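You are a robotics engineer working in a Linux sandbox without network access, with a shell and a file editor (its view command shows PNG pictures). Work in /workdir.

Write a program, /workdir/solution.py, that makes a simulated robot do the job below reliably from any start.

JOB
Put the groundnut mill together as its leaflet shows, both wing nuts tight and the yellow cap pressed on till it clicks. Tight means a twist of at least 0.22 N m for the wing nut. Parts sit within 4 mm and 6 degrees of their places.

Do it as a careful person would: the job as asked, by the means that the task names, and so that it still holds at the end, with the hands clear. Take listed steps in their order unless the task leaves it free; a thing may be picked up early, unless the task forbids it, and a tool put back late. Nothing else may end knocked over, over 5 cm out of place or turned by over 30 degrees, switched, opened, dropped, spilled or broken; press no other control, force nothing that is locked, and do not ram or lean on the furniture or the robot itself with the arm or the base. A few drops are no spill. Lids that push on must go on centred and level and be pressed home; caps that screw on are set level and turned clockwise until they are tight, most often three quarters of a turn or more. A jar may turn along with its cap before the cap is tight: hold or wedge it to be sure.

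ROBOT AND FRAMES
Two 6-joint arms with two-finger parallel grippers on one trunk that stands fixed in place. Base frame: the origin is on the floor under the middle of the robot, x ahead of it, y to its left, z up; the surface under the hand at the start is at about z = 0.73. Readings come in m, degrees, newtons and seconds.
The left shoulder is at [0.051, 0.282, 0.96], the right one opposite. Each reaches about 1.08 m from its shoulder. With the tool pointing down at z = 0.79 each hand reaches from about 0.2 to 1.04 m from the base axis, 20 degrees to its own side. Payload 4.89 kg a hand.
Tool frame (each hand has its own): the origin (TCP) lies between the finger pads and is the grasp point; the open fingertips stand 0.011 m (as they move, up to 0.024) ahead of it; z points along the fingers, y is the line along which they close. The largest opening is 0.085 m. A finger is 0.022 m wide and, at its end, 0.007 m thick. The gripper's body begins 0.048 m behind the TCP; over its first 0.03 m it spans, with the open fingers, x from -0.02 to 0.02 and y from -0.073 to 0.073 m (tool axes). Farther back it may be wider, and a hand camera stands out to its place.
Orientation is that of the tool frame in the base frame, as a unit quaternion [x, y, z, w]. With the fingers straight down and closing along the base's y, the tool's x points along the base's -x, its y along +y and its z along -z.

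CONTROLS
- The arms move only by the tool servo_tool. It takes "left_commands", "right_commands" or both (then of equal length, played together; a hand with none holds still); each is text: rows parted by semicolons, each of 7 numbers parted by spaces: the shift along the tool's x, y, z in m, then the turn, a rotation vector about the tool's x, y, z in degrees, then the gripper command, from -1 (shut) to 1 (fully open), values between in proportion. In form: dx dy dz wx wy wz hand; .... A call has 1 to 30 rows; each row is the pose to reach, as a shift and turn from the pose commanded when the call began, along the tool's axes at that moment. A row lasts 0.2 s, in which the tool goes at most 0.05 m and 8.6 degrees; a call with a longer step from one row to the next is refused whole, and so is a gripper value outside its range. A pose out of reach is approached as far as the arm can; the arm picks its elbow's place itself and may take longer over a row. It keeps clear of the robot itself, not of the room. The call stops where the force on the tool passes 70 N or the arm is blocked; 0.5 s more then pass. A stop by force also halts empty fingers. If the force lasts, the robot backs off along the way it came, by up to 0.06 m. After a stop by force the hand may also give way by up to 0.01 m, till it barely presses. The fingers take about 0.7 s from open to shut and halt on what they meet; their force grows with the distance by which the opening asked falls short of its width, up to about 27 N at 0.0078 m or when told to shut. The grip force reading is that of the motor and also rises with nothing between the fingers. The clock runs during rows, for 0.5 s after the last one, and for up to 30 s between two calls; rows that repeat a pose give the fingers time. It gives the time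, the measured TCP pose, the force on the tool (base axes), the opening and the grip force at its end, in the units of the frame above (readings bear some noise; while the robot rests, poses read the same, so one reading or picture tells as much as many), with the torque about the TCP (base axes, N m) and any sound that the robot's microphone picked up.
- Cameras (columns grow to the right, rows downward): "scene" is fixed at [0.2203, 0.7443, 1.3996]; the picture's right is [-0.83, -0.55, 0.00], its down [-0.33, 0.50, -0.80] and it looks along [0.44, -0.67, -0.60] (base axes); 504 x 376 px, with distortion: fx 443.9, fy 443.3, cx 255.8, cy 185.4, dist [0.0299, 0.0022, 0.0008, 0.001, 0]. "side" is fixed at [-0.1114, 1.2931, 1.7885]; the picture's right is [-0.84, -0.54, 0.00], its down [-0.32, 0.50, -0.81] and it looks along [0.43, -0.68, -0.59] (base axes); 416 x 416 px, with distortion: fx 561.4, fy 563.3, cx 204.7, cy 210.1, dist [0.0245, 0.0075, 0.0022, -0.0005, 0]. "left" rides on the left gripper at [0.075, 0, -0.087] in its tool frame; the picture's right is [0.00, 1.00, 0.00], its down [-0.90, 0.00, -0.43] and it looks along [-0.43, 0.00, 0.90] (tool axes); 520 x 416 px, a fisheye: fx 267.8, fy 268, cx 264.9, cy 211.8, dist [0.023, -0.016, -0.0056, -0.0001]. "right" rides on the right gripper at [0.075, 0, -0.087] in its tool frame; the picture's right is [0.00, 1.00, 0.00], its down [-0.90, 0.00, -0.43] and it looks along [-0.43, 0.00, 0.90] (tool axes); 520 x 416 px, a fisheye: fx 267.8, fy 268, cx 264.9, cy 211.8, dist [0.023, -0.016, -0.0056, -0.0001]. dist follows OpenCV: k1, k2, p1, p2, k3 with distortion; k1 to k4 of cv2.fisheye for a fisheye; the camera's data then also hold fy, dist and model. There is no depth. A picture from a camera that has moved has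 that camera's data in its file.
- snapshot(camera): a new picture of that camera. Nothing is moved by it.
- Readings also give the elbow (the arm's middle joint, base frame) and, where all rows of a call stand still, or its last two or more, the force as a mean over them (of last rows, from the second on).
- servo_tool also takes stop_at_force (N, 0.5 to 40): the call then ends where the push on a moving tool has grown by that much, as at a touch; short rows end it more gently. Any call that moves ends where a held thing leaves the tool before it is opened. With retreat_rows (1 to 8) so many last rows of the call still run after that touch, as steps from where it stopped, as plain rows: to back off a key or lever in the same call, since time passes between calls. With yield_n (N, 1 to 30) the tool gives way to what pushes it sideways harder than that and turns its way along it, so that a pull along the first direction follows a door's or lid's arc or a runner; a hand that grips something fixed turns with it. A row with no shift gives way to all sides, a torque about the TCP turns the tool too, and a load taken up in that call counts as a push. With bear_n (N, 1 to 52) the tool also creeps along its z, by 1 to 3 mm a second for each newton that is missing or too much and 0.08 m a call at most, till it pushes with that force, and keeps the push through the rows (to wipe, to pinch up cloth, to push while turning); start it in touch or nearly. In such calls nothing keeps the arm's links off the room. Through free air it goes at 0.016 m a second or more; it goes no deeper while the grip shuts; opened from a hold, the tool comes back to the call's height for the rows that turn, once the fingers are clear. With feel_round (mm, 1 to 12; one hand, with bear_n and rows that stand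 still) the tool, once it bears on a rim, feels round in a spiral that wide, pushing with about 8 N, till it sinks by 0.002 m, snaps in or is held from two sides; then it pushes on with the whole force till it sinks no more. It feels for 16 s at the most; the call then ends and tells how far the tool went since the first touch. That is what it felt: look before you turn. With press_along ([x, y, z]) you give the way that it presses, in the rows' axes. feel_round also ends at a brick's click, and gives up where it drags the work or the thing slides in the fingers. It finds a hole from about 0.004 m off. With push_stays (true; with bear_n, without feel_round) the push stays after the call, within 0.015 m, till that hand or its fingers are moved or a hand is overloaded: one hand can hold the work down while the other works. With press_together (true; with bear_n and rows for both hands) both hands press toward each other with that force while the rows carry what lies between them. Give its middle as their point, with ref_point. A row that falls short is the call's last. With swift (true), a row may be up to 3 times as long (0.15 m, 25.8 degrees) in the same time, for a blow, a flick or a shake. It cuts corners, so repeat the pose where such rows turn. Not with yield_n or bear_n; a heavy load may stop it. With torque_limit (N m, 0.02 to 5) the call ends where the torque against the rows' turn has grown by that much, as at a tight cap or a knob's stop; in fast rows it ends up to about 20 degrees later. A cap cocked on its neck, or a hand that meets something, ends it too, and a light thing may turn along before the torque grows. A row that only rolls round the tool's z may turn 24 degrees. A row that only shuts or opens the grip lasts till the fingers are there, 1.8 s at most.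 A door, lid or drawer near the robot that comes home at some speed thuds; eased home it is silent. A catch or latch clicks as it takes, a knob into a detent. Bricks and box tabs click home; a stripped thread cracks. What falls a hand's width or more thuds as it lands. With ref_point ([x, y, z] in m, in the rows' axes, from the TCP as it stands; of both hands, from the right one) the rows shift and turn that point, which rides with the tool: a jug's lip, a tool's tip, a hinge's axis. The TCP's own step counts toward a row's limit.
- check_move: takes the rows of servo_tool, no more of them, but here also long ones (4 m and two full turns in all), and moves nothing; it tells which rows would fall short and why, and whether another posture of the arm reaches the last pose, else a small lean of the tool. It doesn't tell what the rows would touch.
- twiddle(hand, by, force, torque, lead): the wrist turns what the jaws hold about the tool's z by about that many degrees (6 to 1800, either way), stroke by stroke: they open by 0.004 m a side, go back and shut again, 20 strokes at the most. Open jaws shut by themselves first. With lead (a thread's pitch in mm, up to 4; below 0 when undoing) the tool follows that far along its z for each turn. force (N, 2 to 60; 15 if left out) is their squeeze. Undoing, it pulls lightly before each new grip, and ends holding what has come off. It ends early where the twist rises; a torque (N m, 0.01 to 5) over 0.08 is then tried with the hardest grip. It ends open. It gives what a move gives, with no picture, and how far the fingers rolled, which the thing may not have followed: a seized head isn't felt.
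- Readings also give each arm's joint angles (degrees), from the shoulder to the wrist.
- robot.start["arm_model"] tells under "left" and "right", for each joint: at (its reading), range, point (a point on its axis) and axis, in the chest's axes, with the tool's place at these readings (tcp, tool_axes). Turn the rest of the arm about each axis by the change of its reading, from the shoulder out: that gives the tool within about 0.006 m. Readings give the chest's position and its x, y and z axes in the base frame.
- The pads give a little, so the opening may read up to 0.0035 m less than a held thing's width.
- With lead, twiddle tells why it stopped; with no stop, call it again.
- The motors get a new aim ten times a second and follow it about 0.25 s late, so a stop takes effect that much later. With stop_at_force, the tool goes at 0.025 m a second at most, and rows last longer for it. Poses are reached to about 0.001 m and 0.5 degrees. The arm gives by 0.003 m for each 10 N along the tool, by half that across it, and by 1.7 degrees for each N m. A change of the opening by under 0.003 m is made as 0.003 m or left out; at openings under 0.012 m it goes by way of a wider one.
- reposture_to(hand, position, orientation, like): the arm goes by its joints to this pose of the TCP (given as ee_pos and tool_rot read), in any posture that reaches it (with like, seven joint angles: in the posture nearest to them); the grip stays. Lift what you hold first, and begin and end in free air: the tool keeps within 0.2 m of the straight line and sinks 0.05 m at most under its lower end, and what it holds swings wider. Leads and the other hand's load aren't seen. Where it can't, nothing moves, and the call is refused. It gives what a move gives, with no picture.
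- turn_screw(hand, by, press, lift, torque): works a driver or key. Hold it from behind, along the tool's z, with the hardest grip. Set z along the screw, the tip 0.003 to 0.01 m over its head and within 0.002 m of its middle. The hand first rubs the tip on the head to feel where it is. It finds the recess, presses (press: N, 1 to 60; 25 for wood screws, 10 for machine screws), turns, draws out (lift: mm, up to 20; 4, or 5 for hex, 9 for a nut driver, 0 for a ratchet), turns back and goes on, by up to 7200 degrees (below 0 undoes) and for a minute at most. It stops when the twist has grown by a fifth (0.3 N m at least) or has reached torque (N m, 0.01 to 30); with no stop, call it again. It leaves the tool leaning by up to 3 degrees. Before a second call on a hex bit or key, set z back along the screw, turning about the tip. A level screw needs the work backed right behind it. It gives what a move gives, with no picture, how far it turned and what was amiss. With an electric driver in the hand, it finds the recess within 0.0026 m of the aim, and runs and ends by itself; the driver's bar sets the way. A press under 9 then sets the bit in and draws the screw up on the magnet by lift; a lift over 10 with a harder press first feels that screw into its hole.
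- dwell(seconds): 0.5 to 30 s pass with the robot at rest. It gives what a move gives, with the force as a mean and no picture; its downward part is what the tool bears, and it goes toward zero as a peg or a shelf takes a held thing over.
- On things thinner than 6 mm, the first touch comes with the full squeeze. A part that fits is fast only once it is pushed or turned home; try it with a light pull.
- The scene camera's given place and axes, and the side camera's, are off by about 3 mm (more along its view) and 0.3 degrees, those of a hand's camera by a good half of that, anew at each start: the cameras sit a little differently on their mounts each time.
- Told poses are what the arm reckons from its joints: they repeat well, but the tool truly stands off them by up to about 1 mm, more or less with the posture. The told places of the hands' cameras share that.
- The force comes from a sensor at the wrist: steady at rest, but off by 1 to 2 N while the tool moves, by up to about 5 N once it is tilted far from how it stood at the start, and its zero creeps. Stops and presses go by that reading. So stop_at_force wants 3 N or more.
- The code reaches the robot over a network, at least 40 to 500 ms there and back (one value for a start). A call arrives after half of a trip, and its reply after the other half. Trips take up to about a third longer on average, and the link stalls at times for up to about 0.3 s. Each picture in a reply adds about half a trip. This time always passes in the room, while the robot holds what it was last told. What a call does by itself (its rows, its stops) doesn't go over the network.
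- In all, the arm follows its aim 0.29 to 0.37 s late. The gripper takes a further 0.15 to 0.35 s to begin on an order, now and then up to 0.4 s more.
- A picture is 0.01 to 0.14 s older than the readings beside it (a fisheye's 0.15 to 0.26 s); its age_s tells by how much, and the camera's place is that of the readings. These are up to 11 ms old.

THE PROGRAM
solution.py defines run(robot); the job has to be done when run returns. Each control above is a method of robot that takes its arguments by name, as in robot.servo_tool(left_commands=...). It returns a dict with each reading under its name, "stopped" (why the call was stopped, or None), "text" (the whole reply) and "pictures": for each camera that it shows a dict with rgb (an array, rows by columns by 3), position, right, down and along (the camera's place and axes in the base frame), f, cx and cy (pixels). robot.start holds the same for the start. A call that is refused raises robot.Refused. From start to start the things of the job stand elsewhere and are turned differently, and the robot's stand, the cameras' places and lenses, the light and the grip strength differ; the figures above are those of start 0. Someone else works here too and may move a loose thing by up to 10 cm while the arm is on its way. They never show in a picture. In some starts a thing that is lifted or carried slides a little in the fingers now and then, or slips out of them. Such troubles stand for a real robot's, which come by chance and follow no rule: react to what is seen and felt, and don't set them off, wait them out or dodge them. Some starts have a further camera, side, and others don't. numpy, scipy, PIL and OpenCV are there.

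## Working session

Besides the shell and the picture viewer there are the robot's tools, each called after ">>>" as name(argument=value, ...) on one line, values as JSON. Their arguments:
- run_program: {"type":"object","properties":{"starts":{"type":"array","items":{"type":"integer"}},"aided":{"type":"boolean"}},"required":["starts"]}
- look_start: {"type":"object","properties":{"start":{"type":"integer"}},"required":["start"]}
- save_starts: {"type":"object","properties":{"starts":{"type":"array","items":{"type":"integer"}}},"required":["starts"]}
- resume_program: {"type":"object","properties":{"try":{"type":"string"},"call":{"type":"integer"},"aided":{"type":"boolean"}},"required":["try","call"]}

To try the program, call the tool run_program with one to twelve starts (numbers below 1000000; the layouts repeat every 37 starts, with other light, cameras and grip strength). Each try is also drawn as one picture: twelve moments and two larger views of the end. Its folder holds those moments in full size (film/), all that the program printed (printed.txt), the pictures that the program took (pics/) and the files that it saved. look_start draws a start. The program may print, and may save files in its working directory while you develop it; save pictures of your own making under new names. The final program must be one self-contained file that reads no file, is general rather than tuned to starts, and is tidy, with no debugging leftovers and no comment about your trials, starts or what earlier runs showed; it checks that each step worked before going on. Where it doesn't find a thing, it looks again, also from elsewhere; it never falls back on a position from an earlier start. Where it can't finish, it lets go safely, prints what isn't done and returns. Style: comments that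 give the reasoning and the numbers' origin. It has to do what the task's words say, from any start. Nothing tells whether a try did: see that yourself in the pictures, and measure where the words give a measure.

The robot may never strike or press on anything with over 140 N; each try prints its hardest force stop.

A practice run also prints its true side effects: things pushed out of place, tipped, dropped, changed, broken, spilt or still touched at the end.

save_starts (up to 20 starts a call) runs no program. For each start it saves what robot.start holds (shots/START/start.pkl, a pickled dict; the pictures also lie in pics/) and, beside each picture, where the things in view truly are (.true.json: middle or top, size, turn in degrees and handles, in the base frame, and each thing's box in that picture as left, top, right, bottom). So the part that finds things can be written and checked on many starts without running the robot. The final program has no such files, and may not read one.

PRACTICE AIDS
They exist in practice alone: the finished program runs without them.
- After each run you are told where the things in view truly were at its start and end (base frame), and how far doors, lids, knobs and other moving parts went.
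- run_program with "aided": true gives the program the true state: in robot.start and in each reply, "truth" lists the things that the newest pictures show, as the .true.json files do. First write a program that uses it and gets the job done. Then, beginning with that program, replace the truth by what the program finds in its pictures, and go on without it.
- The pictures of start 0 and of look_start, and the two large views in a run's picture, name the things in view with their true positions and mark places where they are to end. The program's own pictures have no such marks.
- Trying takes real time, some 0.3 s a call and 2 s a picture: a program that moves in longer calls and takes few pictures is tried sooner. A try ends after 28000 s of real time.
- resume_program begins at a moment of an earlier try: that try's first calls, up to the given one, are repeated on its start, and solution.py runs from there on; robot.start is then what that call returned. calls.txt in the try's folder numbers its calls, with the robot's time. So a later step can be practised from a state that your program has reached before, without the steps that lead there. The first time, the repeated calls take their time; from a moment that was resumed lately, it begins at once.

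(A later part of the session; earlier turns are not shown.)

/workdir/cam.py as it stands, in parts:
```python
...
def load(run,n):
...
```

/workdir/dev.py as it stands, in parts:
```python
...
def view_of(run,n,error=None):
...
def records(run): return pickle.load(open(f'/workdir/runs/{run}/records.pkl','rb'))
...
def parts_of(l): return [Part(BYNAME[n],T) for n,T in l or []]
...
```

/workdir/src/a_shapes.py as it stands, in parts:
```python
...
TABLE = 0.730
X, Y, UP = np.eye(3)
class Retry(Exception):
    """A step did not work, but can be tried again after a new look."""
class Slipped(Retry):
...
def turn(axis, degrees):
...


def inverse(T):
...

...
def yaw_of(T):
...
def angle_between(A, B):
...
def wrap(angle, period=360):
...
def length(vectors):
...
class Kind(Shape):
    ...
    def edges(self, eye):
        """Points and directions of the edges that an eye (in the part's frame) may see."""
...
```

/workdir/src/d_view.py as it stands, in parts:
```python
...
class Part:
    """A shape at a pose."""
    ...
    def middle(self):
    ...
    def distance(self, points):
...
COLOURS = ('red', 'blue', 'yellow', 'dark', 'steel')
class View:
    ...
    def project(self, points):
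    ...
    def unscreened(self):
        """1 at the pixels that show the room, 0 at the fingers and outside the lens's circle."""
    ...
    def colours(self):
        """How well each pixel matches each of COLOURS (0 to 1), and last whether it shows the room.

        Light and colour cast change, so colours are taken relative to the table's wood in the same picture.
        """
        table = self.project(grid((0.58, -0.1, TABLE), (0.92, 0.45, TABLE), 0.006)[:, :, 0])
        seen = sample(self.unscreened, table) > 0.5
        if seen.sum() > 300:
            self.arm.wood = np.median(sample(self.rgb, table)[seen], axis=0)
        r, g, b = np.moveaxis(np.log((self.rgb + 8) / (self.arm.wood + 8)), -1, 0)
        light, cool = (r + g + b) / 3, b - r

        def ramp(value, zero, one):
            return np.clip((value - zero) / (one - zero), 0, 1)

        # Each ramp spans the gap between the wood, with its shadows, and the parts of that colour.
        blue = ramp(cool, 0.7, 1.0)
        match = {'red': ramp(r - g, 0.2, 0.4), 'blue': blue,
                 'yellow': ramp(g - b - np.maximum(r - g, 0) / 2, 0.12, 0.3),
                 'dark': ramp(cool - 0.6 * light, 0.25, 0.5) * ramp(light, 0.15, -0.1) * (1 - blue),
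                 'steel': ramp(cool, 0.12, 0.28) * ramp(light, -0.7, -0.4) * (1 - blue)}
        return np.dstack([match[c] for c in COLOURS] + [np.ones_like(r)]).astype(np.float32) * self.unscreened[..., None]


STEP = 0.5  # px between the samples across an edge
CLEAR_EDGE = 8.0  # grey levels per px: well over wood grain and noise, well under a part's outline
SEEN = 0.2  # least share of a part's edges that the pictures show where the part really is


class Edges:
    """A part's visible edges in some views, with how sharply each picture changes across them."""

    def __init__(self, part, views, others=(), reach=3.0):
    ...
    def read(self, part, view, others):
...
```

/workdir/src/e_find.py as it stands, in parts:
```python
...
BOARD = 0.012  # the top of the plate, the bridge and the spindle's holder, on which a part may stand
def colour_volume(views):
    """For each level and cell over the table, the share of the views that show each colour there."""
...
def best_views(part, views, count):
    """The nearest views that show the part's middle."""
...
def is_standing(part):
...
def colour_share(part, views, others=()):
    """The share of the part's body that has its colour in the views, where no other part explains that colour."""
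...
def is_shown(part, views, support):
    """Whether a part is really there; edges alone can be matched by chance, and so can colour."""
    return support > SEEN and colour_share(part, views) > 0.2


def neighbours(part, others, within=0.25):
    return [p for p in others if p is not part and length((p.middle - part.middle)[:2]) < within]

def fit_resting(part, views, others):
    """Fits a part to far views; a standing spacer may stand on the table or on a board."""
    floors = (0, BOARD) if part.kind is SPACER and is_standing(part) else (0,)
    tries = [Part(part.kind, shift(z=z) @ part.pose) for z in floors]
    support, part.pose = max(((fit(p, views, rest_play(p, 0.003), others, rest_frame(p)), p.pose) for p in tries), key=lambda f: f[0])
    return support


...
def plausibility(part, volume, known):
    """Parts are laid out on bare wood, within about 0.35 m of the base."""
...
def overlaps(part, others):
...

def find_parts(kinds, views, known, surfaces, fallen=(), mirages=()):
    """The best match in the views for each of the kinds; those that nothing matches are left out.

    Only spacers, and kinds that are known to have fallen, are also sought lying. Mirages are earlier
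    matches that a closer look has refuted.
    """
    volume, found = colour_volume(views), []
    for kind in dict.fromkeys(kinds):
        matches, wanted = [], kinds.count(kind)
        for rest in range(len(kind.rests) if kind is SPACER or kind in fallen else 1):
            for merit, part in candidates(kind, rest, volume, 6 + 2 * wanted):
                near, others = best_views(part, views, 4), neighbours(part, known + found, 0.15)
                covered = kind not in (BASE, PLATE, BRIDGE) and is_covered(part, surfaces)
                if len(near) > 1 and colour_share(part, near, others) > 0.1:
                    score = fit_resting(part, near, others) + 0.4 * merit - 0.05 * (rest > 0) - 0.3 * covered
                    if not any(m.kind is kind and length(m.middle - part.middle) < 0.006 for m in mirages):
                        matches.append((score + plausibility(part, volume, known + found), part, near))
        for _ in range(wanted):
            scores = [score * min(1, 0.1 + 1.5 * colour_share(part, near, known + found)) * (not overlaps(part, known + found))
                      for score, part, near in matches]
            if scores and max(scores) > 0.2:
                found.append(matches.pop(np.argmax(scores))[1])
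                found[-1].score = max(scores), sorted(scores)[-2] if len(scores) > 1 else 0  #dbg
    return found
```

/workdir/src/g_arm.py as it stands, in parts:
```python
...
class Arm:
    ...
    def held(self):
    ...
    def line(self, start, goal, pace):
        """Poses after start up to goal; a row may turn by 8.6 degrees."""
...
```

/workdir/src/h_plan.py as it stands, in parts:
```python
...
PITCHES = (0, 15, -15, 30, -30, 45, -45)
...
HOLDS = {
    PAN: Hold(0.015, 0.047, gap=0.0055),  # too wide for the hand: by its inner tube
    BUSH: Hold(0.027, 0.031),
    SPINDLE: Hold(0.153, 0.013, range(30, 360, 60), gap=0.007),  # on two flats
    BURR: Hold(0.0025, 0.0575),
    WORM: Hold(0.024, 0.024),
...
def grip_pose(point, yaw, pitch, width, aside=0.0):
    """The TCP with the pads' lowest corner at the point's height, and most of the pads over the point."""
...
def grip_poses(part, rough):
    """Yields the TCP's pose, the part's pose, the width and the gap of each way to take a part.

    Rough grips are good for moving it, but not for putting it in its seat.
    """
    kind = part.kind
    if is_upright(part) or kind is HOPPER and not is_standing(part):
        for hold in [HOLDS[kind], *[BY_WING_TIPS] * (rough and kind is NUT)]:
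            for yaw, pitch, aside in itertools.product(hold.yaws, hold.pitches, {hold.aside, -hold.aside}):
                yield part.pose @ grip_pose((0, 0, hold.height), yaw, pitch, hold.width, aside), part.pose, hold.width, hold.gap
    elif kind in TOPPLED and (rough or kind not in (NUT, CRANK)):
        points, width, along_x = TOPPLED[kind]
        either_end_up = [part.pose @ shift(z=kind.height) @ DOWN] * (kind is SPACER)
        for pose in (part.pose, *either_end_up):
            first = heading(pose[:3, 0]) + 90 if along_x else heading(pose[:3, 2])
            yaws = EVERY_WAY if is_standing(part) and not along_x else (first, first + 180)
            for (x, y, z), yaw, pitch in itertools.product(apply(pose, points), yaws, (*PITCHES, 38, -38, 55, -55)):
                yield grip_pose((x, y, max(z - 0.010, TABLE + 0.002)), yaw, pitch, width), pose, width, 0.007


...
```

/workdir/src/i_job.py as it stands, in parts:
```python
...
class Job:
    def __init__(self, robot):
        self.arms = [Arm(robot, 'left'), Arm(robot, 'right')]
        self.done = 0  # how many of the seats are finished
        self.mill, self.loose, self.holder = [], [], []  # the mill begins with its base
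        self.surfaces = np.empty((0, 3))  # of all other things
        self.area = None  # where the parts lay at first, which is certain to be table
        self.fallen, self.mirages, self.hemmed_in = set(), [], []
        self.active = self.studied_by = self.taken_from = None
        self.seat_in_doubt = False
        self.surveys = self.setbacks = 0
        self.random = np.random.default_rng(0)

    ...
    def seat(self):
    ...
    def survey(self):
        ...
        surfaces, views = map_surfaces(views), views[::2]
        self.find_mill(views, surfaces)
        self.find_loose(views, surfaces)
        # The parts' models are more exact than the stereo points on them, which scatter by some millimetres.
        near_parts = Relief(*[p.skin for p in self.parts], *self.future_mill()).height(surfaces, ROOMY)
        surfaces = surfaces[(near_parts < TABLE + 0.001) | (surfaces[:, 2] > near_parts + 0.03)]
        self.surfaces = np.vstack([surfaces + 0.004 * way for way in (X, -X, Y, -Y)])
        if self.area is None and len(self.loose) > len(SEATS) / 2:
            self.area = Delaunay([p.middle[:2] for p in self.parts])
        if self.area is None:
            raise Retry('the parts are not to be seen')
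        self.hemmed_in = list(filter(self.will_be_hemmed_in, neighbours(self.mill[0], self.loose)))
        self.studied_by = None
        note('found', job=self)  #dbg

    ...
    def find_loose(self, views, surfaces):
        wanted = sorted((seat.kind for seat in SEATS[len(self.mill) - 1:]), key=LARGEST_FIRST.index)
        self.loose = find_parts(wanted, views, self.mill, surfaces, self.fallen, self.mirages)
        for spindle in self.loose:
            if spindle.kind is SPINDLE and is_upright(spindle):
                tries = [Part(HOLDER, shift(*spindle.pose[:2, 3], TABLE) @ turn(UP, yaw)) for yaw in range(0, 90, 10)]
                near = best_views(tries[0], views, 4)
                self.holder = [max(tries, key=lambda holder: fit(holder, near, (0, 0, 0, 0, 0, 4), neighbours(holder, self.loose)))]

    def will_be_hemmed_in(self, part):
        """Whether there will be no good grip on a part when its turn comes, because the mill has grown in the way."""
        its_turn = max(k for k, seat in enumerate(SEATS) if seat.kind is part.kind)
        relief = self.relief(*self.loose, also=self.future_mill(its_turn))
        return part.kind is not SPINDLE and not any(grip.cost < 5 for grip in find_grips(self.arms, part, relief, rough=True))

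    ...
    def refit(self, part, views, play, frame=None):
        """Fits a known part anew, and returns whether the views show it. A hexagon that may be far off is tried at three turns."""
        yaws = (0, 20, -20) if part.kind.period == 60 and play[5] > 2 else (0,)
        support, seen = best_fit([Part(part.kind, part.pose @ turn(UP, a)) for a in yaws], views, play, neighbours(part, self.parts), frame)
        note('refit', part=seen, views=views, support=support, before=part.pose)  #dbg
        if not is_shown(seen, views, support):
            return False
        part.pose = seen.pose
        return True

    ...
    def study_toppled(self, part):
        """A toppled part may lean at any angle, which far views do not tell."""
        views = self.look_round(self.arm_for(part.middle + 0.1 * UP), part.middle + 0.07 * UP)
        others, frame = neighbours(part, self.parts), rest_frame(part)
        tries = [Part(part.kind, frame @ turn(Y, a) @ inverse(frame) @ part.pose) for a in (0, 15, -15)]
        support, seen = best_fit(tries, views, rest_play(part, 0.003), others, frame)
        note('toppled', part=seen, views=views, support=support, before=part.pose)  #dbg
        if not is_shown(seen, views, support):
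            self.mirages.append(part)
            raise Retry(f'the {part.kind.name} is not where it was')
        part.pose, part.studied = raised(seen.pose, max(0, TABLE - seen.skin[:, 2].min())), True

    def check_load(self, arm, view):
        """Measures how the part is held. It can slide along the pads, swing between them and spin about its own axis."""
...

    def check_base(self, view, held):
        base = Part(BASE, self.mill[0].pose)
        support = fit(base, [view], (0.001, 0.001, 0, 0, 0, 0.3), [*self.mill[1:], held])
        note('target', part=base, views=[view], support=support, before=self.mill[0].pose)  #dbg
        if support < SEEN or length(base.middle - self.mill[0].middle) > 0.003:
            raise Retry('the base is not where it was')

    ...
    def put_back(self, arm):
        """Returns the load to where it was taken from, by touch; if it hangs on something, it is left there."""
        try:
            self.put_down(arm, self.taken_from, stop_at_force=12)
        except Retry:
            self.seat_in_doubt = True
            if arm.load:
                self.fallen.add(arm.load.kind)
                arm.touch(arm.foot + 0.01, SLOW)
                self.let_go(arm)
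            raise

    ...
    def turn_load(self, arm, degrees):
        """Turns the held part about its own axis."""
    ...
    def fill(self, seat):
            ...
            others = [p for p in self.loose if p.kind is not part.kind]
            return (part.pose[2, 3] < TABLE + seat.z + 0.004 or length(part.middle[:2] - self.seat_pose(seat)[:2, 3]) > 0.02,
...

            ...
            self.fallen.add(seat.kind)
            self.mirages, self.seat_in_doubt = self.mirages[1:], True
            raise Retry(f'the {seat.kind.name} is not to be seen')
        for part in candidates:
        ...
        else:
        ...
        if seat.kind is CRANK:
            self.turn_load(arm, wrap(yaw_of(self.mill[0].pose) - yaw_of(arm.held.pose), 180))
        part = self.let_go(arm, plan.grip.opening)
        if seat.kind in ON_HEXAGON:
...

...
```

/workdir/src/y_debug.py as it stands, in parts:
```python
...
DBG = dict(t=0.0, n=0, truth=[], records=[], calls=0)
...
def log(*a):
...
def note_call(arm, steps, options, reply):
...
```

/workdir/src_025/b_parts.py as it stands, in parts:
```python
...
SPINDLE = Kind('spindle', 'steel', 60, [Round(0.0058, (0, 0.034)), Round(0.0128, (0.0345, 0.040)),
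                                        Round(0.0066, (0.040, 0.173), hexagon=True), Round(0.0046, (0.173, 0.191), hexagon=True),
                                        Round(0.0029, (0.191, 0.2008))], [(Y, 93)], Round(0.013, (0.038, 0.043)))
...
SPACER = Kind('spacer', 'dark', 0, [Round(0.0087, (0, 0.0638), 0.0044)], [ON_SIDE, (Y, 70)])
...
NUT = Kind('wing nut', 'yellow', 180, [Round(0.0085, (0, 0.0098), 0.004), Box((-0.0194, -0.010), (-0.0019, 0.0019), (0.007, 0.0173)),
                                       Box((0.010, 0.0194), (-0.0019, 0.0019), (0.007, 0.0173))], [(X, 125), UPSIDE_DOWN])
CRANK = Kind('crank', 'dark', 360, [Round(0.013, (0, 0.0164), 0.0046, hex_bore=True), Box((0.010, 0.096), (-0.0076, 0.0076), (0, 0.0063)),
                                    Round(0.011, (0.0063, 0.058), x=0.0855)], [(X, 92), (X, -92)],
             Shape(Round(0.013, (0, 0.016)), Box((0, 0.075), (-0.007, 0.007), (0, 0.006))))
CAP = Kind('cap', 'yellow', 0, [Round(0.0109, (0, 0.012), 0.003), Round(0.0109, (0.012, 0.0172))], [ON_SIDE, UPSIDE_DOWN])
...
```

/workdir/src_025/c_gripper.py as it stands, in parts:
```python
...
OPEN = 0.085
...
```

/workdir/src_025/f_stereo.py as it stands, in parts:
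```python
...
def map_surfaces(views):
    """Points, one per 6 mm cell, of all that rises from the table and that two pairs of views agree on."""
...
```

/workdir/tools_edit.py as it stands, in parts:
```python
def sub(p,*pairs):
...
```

```bash
cd /workdir; cat tools_edit.py build.py; cat > e1.py <<'E'
from tools_edit import sub
sub('d_view.py',
('''        return np.dstack([match[c] for c in COLOURS] + [np.ones_like(r)]).astype(np.float32) * self.unscreened[..., None]
''','''        return np.dstack([match[c] for c in COLOURS] + [np.ones_like(r)]).astype(np.float32) * self.unscreened[..., None]

    def round(self, parts):
        """A copy that tells nothing about what lies behind the parts."""
        free = np.ones_like(self.unscreened)
        for part in parts:
            cv2.fillConvexPoly(free, cv2.convexHull(self.project(part.skin).astype(np.int32)), 0)
        view = copy.copy(self)
        view.unscreened, view.colours = self.unscreened * free, self.colours * free[..., None]
        return view
'''.replace('def round','def past')))
sub('e_find.py',
('''    """Whether a part is really there; edges alone can be matched by chance, and so can colour."""
    return support > SEEN and colour_share(part, views) > 0.2''',
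'''    """Whether a part is really there; edges alone can be matched by chance, and so can colour.

    The spindle's shaft mirrors the table, so that only its shoulders show clear edges.
    """
    return support > SEEN * (0.6 if part.kind is SPINDLE else 1) and colour_share(part, views) > 0.2'''),
('''def fit_resting(part, views, others):
    """Fits a part to far views; a standing spacer may stand on the table or on a board."""
    floors = (0, BOARD) if part.kind is SPACER and is_standing(part) else (0,)
''','''def fit_resting(part, views, others):
    """Fits a part to far views; where there is a board under it, it may stand on that."""
    on_board = any(other.distance(part.middle * (1, 1, 0) + (TABLE + BOARD / 2) * UP) < 0.008 for other in others)
    floors = (0, BOARD) if on_board and is_standing(part) and part.kind is not SPINDLE else (0,)
'''),
('''def find_parts(kinds, views, known, surfaces, fallen=(), mirages=()):
    """The best match in the views for each of the kinds; those that nothing matches are left out.

    Only spacers, and kinds that are known to have fallen, are also sought lying. Mirages are earlier
    matches that a closer look has refuted.
    """
    volume, found = colour_volume(views), []
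    for kind in dict.fromkeys(kinds):
        matches, wanted = [], kinds.count(kind)
''','''def find_parts(kinds, views, known, surfaces, fallen=(), last_seen=(), doubt=lambda part: 0):
    """The best match in the views for each of the kinds; those that nothing matches are left out.

    Only spacers, and kinds that are known to have fallen, are also sought lying. Real parts score over 0.4
    and chance matches mostly under 0.3; a part that is hidden now keeps the place where it was last seen.
    """
    volume, found = colour_volume(views), []
    for kind in dict.fromkeys(kinds):
        matches, wanted = [(0.3, part, None) for part in last_seen if part.kind is kind], kinds.count(kind)
'''),
('''                    if not any(m.kind is kind and length(m.middle - part.middle) < 0.006 for m in mirages):
                        matches.append((score + plausibility(part, volume, known + found), part, near))
        for _ in range(wanted):
            scores = [score * min(1, 0.1 + 1.5 * colour_share(part, near, known + found)) * (not overlaps(part, known + found))
                      for score, part, near in matches]
''','''                    matches.append((score + plausibility(part, volume, known + found) - doubt(part), part, near))
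        for _ in range(wanted):
            scores = [score * (min(1, 0.1 + 1.5 * colour_share(part, near, known + found)) if near else 1)
                      * (not overlaps(part, known + found)) for score, part, near in matches]
'''))
sub('i_job.py',
('''        self.fallen, self.mirages, self.hemmed_in = set(), [], []
''','''        self.first_look = [], []  # the views and the parts of the first survey
        self.fallen, self.mirages, self.hemmed_in = set(), [], []
'''),
('''            self.area = Delaunay([p.middle[:2] for p in self.parts])
''','''            self.area = Delaunay([p.middle[:2] for p in self.parts])
            self.first_look = views, [Part(p.kind, p.pose) for p in self.parts]
'''),
('''        self.loose = find_parts(wanted, views, self.mill, surfaces, self.fallen, self.mirages)
''','''        views = [view.past(self.mill[1:]) for view in views]
        self.loose = find_parts(wanted, views, self.mill + self.holder, surfaces, self.fallen, self.loose, self.doubt)
'''),
('''    def will_be_hemmed_in(self, part):''','''    def doubt(self, part):
        """What speaks against a match: that a close look has refuted it, or that some other thing of its colour always stood there."""
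        views, parts = self.first_look
        refuted = sum(m.kind is part.kind and length(m.middle - part.middle) < 0.01 for m in self.mirages)
        return 0.1 * refuted + 0.6 * max(0, colour_share(part, best_views(part, views, 4), neighbours(part, parts, 0.15)) - 0.25)

    def refute(self, part):
        self.loose.remove(part)
        self.mirages.append(part)
        return Retry(f'the {part.kind.name} is not where it was')

    def will_be_hemmed_in(self, part):'''),
('''        yaws = (0, 20, -20) if part.kind.period == 60 and play[5] > 2 else (0,)''','''        yaws = (0, 20, -20) if part.kind.period == 60 and play[5] > 1 else (0,)'''),
('''            self.mirages.append(part)
            raise Retry(f'the {part.kind.name} is not where it was')
        part.pose, part.studied''','''            raise self.refute(part)
        part.pose, part.studied'''),
('''                self.mirages.append(part)
                raise Retry(f'the {part.kind.name} is not where it was')
            # The fingers turn the spindle to its flats by themselves.
            if length(part.middle - middle) < 0.003 and (part.kind is SPINDLE or angle_between(part.pose, before) < 3.5):
''','''                raise self.refute(part)
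            # The spindle's flats are hard to see, but the fingers turn it to them by themselves.
            if length(part.middle - middle) < 0.003 and angle_between(part.pose, before) < (22 if part.kind is SPINDLE else 3.5):
'''),
('''        if support < SEEN or length(base.middle - self.mill[0].middle) > 0.003:''','''        if support < 0.7 * SEEN or length(base.middle - self.mill[0].middle) > 0.003:'''),
('''    def check_base(self, view, held):
''','''    def check_base(self, view, held):
        """Makes sure that the mill has not been moved meanwhile; the load may hide most of it."""
'''),
('''            self.mirages, self.seat_in_doubt = self.mirages[1:], True
''','''            self.seat_in_doubt = True
'''),
('''            self.turn_load(arm, wrap(yaw_of(self.mill[0].pose) - yaw_of(arm.held.pose), 180))
''','''            # The spindle follows the crank with 8 degrees of play each way, and the cap will centre the two.
            for beyond in (7, -7, 0):
                self.turn_load(arm, beyond + wrap(yaw_of(self.mill[0].pose) - yaw_of(arm.held.pose), 180))
'''))
sub('h_plan.py',
('''                yield part.pose @ grip_pose((0, 0, hold.height), yaw, pitch, hold.width, aside), part.pose, hold.width, hold.gap
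''','''                yield part.pose @ grip_pose((0, 0, hold.height), yaw, pitch, hold.width, aside), part.pose, hold.width, hold.gap
        # Fingers that close askew on a wing nut turn it straight.
        for askew, yaw, pitch in itertools.product((20, -20, 40, -40) * (rough and kind is NUT), (0, 180), PITCHES):
            pose, hold = part.pose @ turn(UP, askew), HOLDS[NUT]
            yield pose @ grip_pose((0, 0, hold.height), yaw, pitch, hold.width), pose, hold.width, hold.gap + abs(askew) / 10000
'''))
E
python3 e1.py; python3 build.py; cat > t_c.py <<'E'
from dev import *
run='027_start7'
R=records(run); sv=[i for i,r in enumerate(R) if r['tag']=='survey']
V0=[view_of(run,n) for n in R[sv[0]]['views']][::2]; f=[r for r in R if r['mill']][0]; P0=parts_of(f['mill']+f['loose'])
class J: first_look=(V0,P0); mirages=[]
for i in sv[1:4]:
    V=[view_of(run,n) for n in R[i]['views']]; surf=map_surfaces(V); fl=[r for r in R[i:] if r['mill']][0]; mill=parts_of(fl['mill'])
    t=time.time()
    W=[v.past(mill[1:]) for v in V[::2]]
    print([(p.kind.name,p.middle,np.round(p.score,2)) for p in find_parts([CRANK,CAP,NUT],W,mill,surf,{NUT},[],lambda p:Job.doubt(J,p))],time.time()-t)
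E
python3 t_c.py
```

```text
def sub(p,*pairs):
    p='/workdir/src/'+p if '/' not in p else p
    s=open(p).read()
    for a,b in pairs:
        assert s.count(a)==1,(p,a,s.count(a))
        s=s.replace(a,b)
    open(p,'w').write(s)
"""python3 build.py [final] [resume RUN CALL] [patch FILE]: joins src/ into solution.py"""
import glob,sys,pickle,base64,zlib
A=sys.argv
final='final' in A
text=''.join(open(f).read() for f in sorted(glob.glob('/workdir/src/*.py')) if not (final and 'y_debug' in f))
if final: text=''.join(l for l in text.splitlines(True) if not l.rstrip().endswith('#dbg'))
if 'resume' in A:
    k=A.index('resume'); state=pickle.load(open(f'/workdir/runs/{A[k+1]}/states.pkl','rb'))[int(A[k+2])]
    text+='\nimport base64, zlib\nRESUME = pickle.loads(zlib.decompress(base64.b64decode(%r)))\n'%base64.b64encode(zlib.compress(pickle.dumps(state)))
if 'patch' in A: text+='\n'+open(A[A.index('patch')+1]).read()
compile(text,'solution.py','exec'); open('/workdir/solution.py','w').write(text); print(len(text.splitlines()),'lines')
2049 lines
[('crank', array([ 0.6852, -0.0939,  0.759 ]), array([0.75, 0.34])), ('cap', array([ 0.7903, -0.0429,  0.7386]), array([0.76, 0.1 ])), ('wing nut', array([0.9985, 0.0893, 0.7305]), array([0.41, 0.11]))] 4.516098976135254
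[('crank', array([ 0.6845, -0.0936,  0.759 ]), array([0.75, 0.34])), ('cap', array([ 0.7894, -0.0416,  0.7386]), array([0.78, 0.46])), ('wing nut', array([0.9927, 0.0874, 0.7387]), array([0.57, 0.45]))] 4.101717948913574
[('crank', array([ 0.6855, -0.0936,  0.759 ]), array([0.79, 0.38])), ('cap', array([ 0.7891, -0.0404,  0.7386]), array([0.81, 0.33])), ('wing nut', array([0.9941, 0.0875, 0.7387]), array([0.55, 0.37]))] 4.506174564361572
```

```bash
cd /workdir; python3 - <<'E'
from tools_edit import sub
sub('e_find.py',
('''    """Fits a part to far views; where there is a board under it, it may stand on that."""
    on_board = any(other.distance(part.middle * (1, 1, 0) + (TABLE + BOARD / 2) * UP) < 0.008 for other in others)
''','''    """Fits a part to far views; where there may be a board under it, it is also tried on that."""
    on_board = part.kind is SPACER or any(other.distance(np.r_[part.middle[:2], TABLE + BOARD / 2]) < 0.008 for other in others)
'''))
E
for f in runs/02[4-7]*/log.txt; do grep -B3 'left the tool' $f | grep -E '^ *[0-9.]+ +\.' | cut -c1-110 | sed "s|^|${f:5:11} |" ; done | head -70
```

```text
025_start0/  805.7    . 371 l 3 [0.7552 0.1468 0.9285] roll 101.0 tilt 1.6 w 0.0317 F [2.1, 0.0, -2.0] tw -0.07 ['bear_n',
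025_start0/  806.8    . 372 l 10 [0.7554 0.1468 0.9284] roll 100.8 tilt 1.7 w 0.0317 F [0.5, 0.0, -1.8] tw -0.02 ['stop_at
025_start0/  808.0    . 373 l 5 [0.7549 0.1467 0.9913] roll 101.0 tilt 1.5 w 0.0130 F [-0.3, -0.1, 0.2] tw 0.00 [] ['stopp
025_start36  747.7    . 291 l 4 [0.6254 0.2391 0.8017] roll -102.6 tilt 44.9 w 0.0041 F [-0.1, -3.7, -0.9] tw -0.04 [] 
025_start36  750.3    . 293 l 4 [0.6255 0.2392 0.8139] roll -102.6 tilt 44.9 w 0.0041 F [-0.2, -2.8, -1.9] tw -0.01 [] 
025_start36  753.6    . 294 l 26 [0.6179 0.0918 0.8493] roll -91.6 tilt 44.9 w 0.0000 F [-0.2, -3.3, -1.1] tw -0.04 [] ['s
025_start4/  517.6    . 255 l 4 [0.6831 0.3234 0.8012] roll -54.6 tilt 45.1 w 0.0040 F [-2.3, 1.8, 0.5] tw 0.05 [] 
025_start4/  519.2    . 257 l 4 [0.6831 0.3233 0.8132] roll -54.6 tilt 45.1 w 0.0040 F [-2.4, 2.0, -0.6] tw 0.07 [] 
025_start4/  521.1    . 258 l 24 [0.6534 0.2594 0.841 ] roll -59.2 tilt 44.6 w 0.0000 F [-1.7, 1.4, 0.3] tw 0.09 [] ['stop
025_start4/  842.5    . 421 l 3 [0.7982 0.1684 0.9273] roll 95.2 tilt 1.8 w 0.0315 F [-0.6, 0.0, -2.6] tw 0.01 ['bear_n', 
025_start4/  843.5    . 422 l 9 [0.7983 0.1684 0.9273] roll 95.0 tilt 1.8 w 0.0315 F [-0.6, -0.1, -2.2] tw 0.04 ['stop_at_
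025_start4/  844.9    . 423 l 5 [0.7979 0.1681 0.9766] roll 95.2 tilt 1.8 w 0.0000 F [-0.9, 0.1, 6.3] tw 0.00 [] ['stopped
025_start4/ 1365.7    . 742 r 10 [ 0.9108 -0.0509  0.762 ] roll 44.6 tilt 15.2 w 0.0512 F [0.5, -0.4, 0.8] tw -0.01 ['stop
025_start4/ 1367.5    . 743 r 4 [ 0.9108 -0.0508  0.7621] roll 44.6 tilt 15.2 w 0.0395 F [0.7, -0.2, 0.7] tw -0.01 [] 
025_start4/ 1369.0    . 745 r 4 [ 0.9108 -0.0509  0.7789] roll 44.6 tilt 15.3 w 0.0288 F [1.3, -0.1, 0.5] tw 0.00 [] ['sto
025_start4/ 1463.7    . 800 r 4 [ 0.9056 -0.0548  0.7598] roll -49.1 tilt 14.9 w 0.0165 F [-0.6, -1.7, 1.4] tw -0.02 [] 
025_start4/ 1465.3    . 802 r 4 [ 0.9059 -0.0543  0.7836] roll -49.2 tilt 14.7 w 0.0165 F [-0.4, -0.9, 0.0] tw 0.00 [] 
025_start4/ 1467.0    . 803 r 25 [ 0.8228 -0.0083  0.8107] roll -54.5 tilt 15.2 w 0.0000 F [-0.2, -1.6, 0.5] tw -0.00 [] [
025_start8/ 1577.6    . 875 l 9 [0.7049 0.0791 0.7482] roll 77.9 tilt 0.2 w 0.0850 F [0.6, 0.3, 0.3] tw 0.02 ['stop_at_for
025_start8/ 1579.5    . 876 l 4 [0.7048 0.0791 0.7483] roll 77.9 tilt 0.2 w 0.0720 F [0.7, -0.1, -0.2] tw 0.02 [] 
025_start8/ 1581.0    . 878 l 4 [0.7053 0.0793 0.7761] roll 77.9 tilt 0.1 w 0.0605 F [0.4, 0.7, -0.6] tw 0.04 [] ['stopped
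025_start8/ 3715.4    . 1989 l 10 [0.7048 0.0795 0.7478] roll 73.6 tilt 0.3 w 0.0850 F [0.5, 1.1, -0.2] tw 0.02 ['stop_at_
025_start8/ 3718.1    . 1990 l 4 [0.7047 0.0796 0.7479] roll 73.6 tilt 0.3 w 0.0720 F [-0.3, 1.2, 1.3] tw 0.02 [] 
025_start8/ 3719.8    . 1992 l 4 [0.7049 0.0793 0.7756] roll 73.6 tilt 0.3 w 0.0616 F [0.6, 1.4, -0.8] tw -0.01 [] ['stopp
027_start0/  250.5    . 121 l 9 [0.5567 0.3891 0.7548] roll 37.4 tilt 29.8 w 0.0706 F [0.0, 1.0, 0.5] tw 0.03 ['stop_at_fo
027_start0/  252.6    . 122 l 4 [0.5566 0.3891 0.755 ] roll 37.4 tilt 30.1 w 0.0572 F [-0.6, 1.0, 1.5] tw 0.05 [] 
027_start0/  254.2    . 123 l 4 [0.5564 0.3891 0.7674] roll 37.4 tilt 30.0 w 0.0572 F [-0.6, 1.2, -2.5] tw 0.04 [] 
027_start0/  256.9    . 124 l 29 [0.5765 0.3231 0.771 ] roll 30.2 tilt 28.7 w 0.0000 F [-1.5, 2.1, 1.1] tw 0.03 [] ['stopp
027_start0/ 1136.6    . 498 l 10 [0.9076 0.0793 0.7598] roll 106.9 tilt 15.3 w 0.0302 F [-1.2, -1.1, 0.7] tw -0.04 ['stop_
027_start0/ 1138.7    . 499 l 4 [0.9076 0.0793 0.7599] roll 106.9 tilt 15.3 w 0.0166 F [-1.3, -0.6, 0.4] tw -0.03 [] 
027_start0/ 1140.5    . 500 l 5 [0.9074 0.0793 0.7861] roll 106.9 tilt 15.3 w 0.0166 F [-1.1, -1.3, -0.6] tw -0.01 [] 
027_start0/ 1142.1    . 501 l 24 [0.8953 0.1569 0.7856] roll 104.2 tilt 15.5 w 0.0000 F [-1.0, -1.7, -0.1] tw -0.03 [] ['s
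027_start15 1000.7    . 439 l 9 [0.8992 0.0703 0.7581] roll 97.0 tilt 0.3 w 0.0296 F [-0.3, -0.4, 1.0] tw 0.02 ['stop_at_f
027_start15 1002.6    . 440 l 4 [0.8993 0.07   0.7574] roll 97.0 tilt 0.3 w 0.0164 F [0.0, -0.8, 0.9] tw 0.02 [] 
027_start15 1004.2    . 441 l 4 [0.8993 0.0703 0.7824] roll 97.0 tilt 0.3 w 0.0164 F [0.2, -0.3, 0.1] tw 0.04 [] 
027_start15 1006.3    . 442 l 24 [0.8944 0.1721 0.7809] roll 93.2 tilt 0.3 w 0.0000 F [-0.1, -0.7, 0.6] tw 0.03 [] ['stopp
027_start4/  881.1    . 398 l 10 [ 0.5569 -0.0248  0.7575] roll -29.2 tilt 0.0 w 0.0300 F [-0.4, 0.3, 0.9] tw 0.00 ['stop_
027_start4/  883.0    . 399 l 4 [ 0.557  -0.0248  0.7574] roll -29.2 tilt 0.0 w 0.0165 F [-0.4, 0.2, 0.6] tw 0.01 [] 
027_start4/  884.5    . 400 l 4 [ 0.5572 -0.0248  0.7694] roll -29.2 tilt 0.0 w 0.0165 F [0.2, 0.2, 0.2] tw 0.01 [] 
027_start4/  886.3    . 401 l 26 [0.6059 0.056  0.7697] roll -32.4 tilt 0.1 w 0.0035 F [-1.2, -0.1, 0.9] tw -0.00 [] ['sto
027_start4/  887.4    . 402 l 15 [0.6056 0.0559 0.8348] roll -32.3 tilt 0.3 w 0.0000 F [-0.5, 0.1, -0.2] tw 0.02 [] ['stop
027_start6/  114.6    . 59 l 10 [0.6229 0.2975 0.7804] roll 43.8 tilt 0.4 w 0.0428 F [0.8, -0.6, 1.1] tw -0.00 ['stop_at_f
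027_start6/  116.5    . 60 l 4 [0.6226 0.2973 0.7805] roll 44.0 tilt 0.4 w 0.0319 F [0.9, -1.0, 0.2] tw 0.00 [] 
027_start6/  118.0    . 61 l 4 [0.6224 0.2974 0.7919] roll 44.1 tilt 0.3 w 0.0319 F [0.1, -1.6, -0.8] tw 0.01 [] 
027_start6/  119.7    . 62 l 22 [0.6604 0.2489 0.8431] roll 45.1 tilt 0.5 w 0.0000 F [-0.2, 0.0, 0.4] tw 0.01 [] ['stopped
```

```bash
cd /workdir; cat > p_drop.py <<'E'
INJ = dict(load=None, left=None, seats=set(), rng=None, p=0.3, kinds=None)
real_follow = Arm.follow


def follow_drop(arm, poses, pace, **options):
    job = DBG.get('job')
    if INJ['rng'] is None:
        INJ['rng'] = np.random.default_rng(int(abs(arm.pose[0, 3] * 1e4 + arm.pose[2, 3] * 1e8)) + SEED)
    if arm.load is not None and arm.load is not INJ['load']:
        INJ['load'], INJ['left'] = arm.load, None
        if job.done not in INJ['seats'] and arm.load.kind is job.seat.kind:
            INJ['seats'].add(job.done)
            if INJ['rng'].random() < CHANCE.get(arm.load.kind.name, 0.0):
                INJ['left'] = INJ['rng'].uniform(0.04, 0.15)
    if arm.load is not None and INJ['left'] is not None and not options:
        rows = [row for a, b in itertools.pairwise([arm.pose, *poses]) for row in arm.line(a, b, pace)][:24]
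        way = np.cumsum([length((b - a)[:3, 3]) for a, b in itertools.pairwise([arm.pose, *rows])])
        if way[-1] > INJ['left']:
            k = int(np.argmax(way > INJ['left']))
            rows = (rows + rows[-1:] * 3)[:k + 1]
            rows = rows + rows[-1:] * 3
            wide = min(OPEN, arm.opening + 0.02)
            steps = [inverse(arm.pose) @ r for r in rows]
            text = '; '.join(' '.join('%.5f' % v for v in (*T[:3, 3], *Rotation.from_matrix(T[:3, :3]).as_rotvec(degrees=True), -1 if i < k else 2 * wide / OPEN - 1)) for i, T in enumerate(steps))
            reply = arm.robot.servo_tool(**{arm.name + '_commands': text})
            arm.read(reply); note_call(arm, steps, {}, reply)
            log('INJECT', arm.load.kind.name, 'foot %.3f' % arm.foot)
            kind, arm.load, arm.asked, INJ['left'] = arm.load.kind, None, wide, None
            raise Slipped(kind)
        INJ['left'] -= way[-1]
    return real_follow(arm, poses, pace, **options)


Arm.follow = follow_drop
SEED = 0
CHANCE = {'bush': .25, 'pan': .25, 'spindle': .3, 'burr': .15, 'worm': .3, 'spacer': .15, 'plate': .25, 'hopper': .3, 'bridge': .25, 'wing nut': .25, 'crank': .4, 'cap': .4}
E
python3 build.py patch p_drop.py
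```

```text
2086 lines
```

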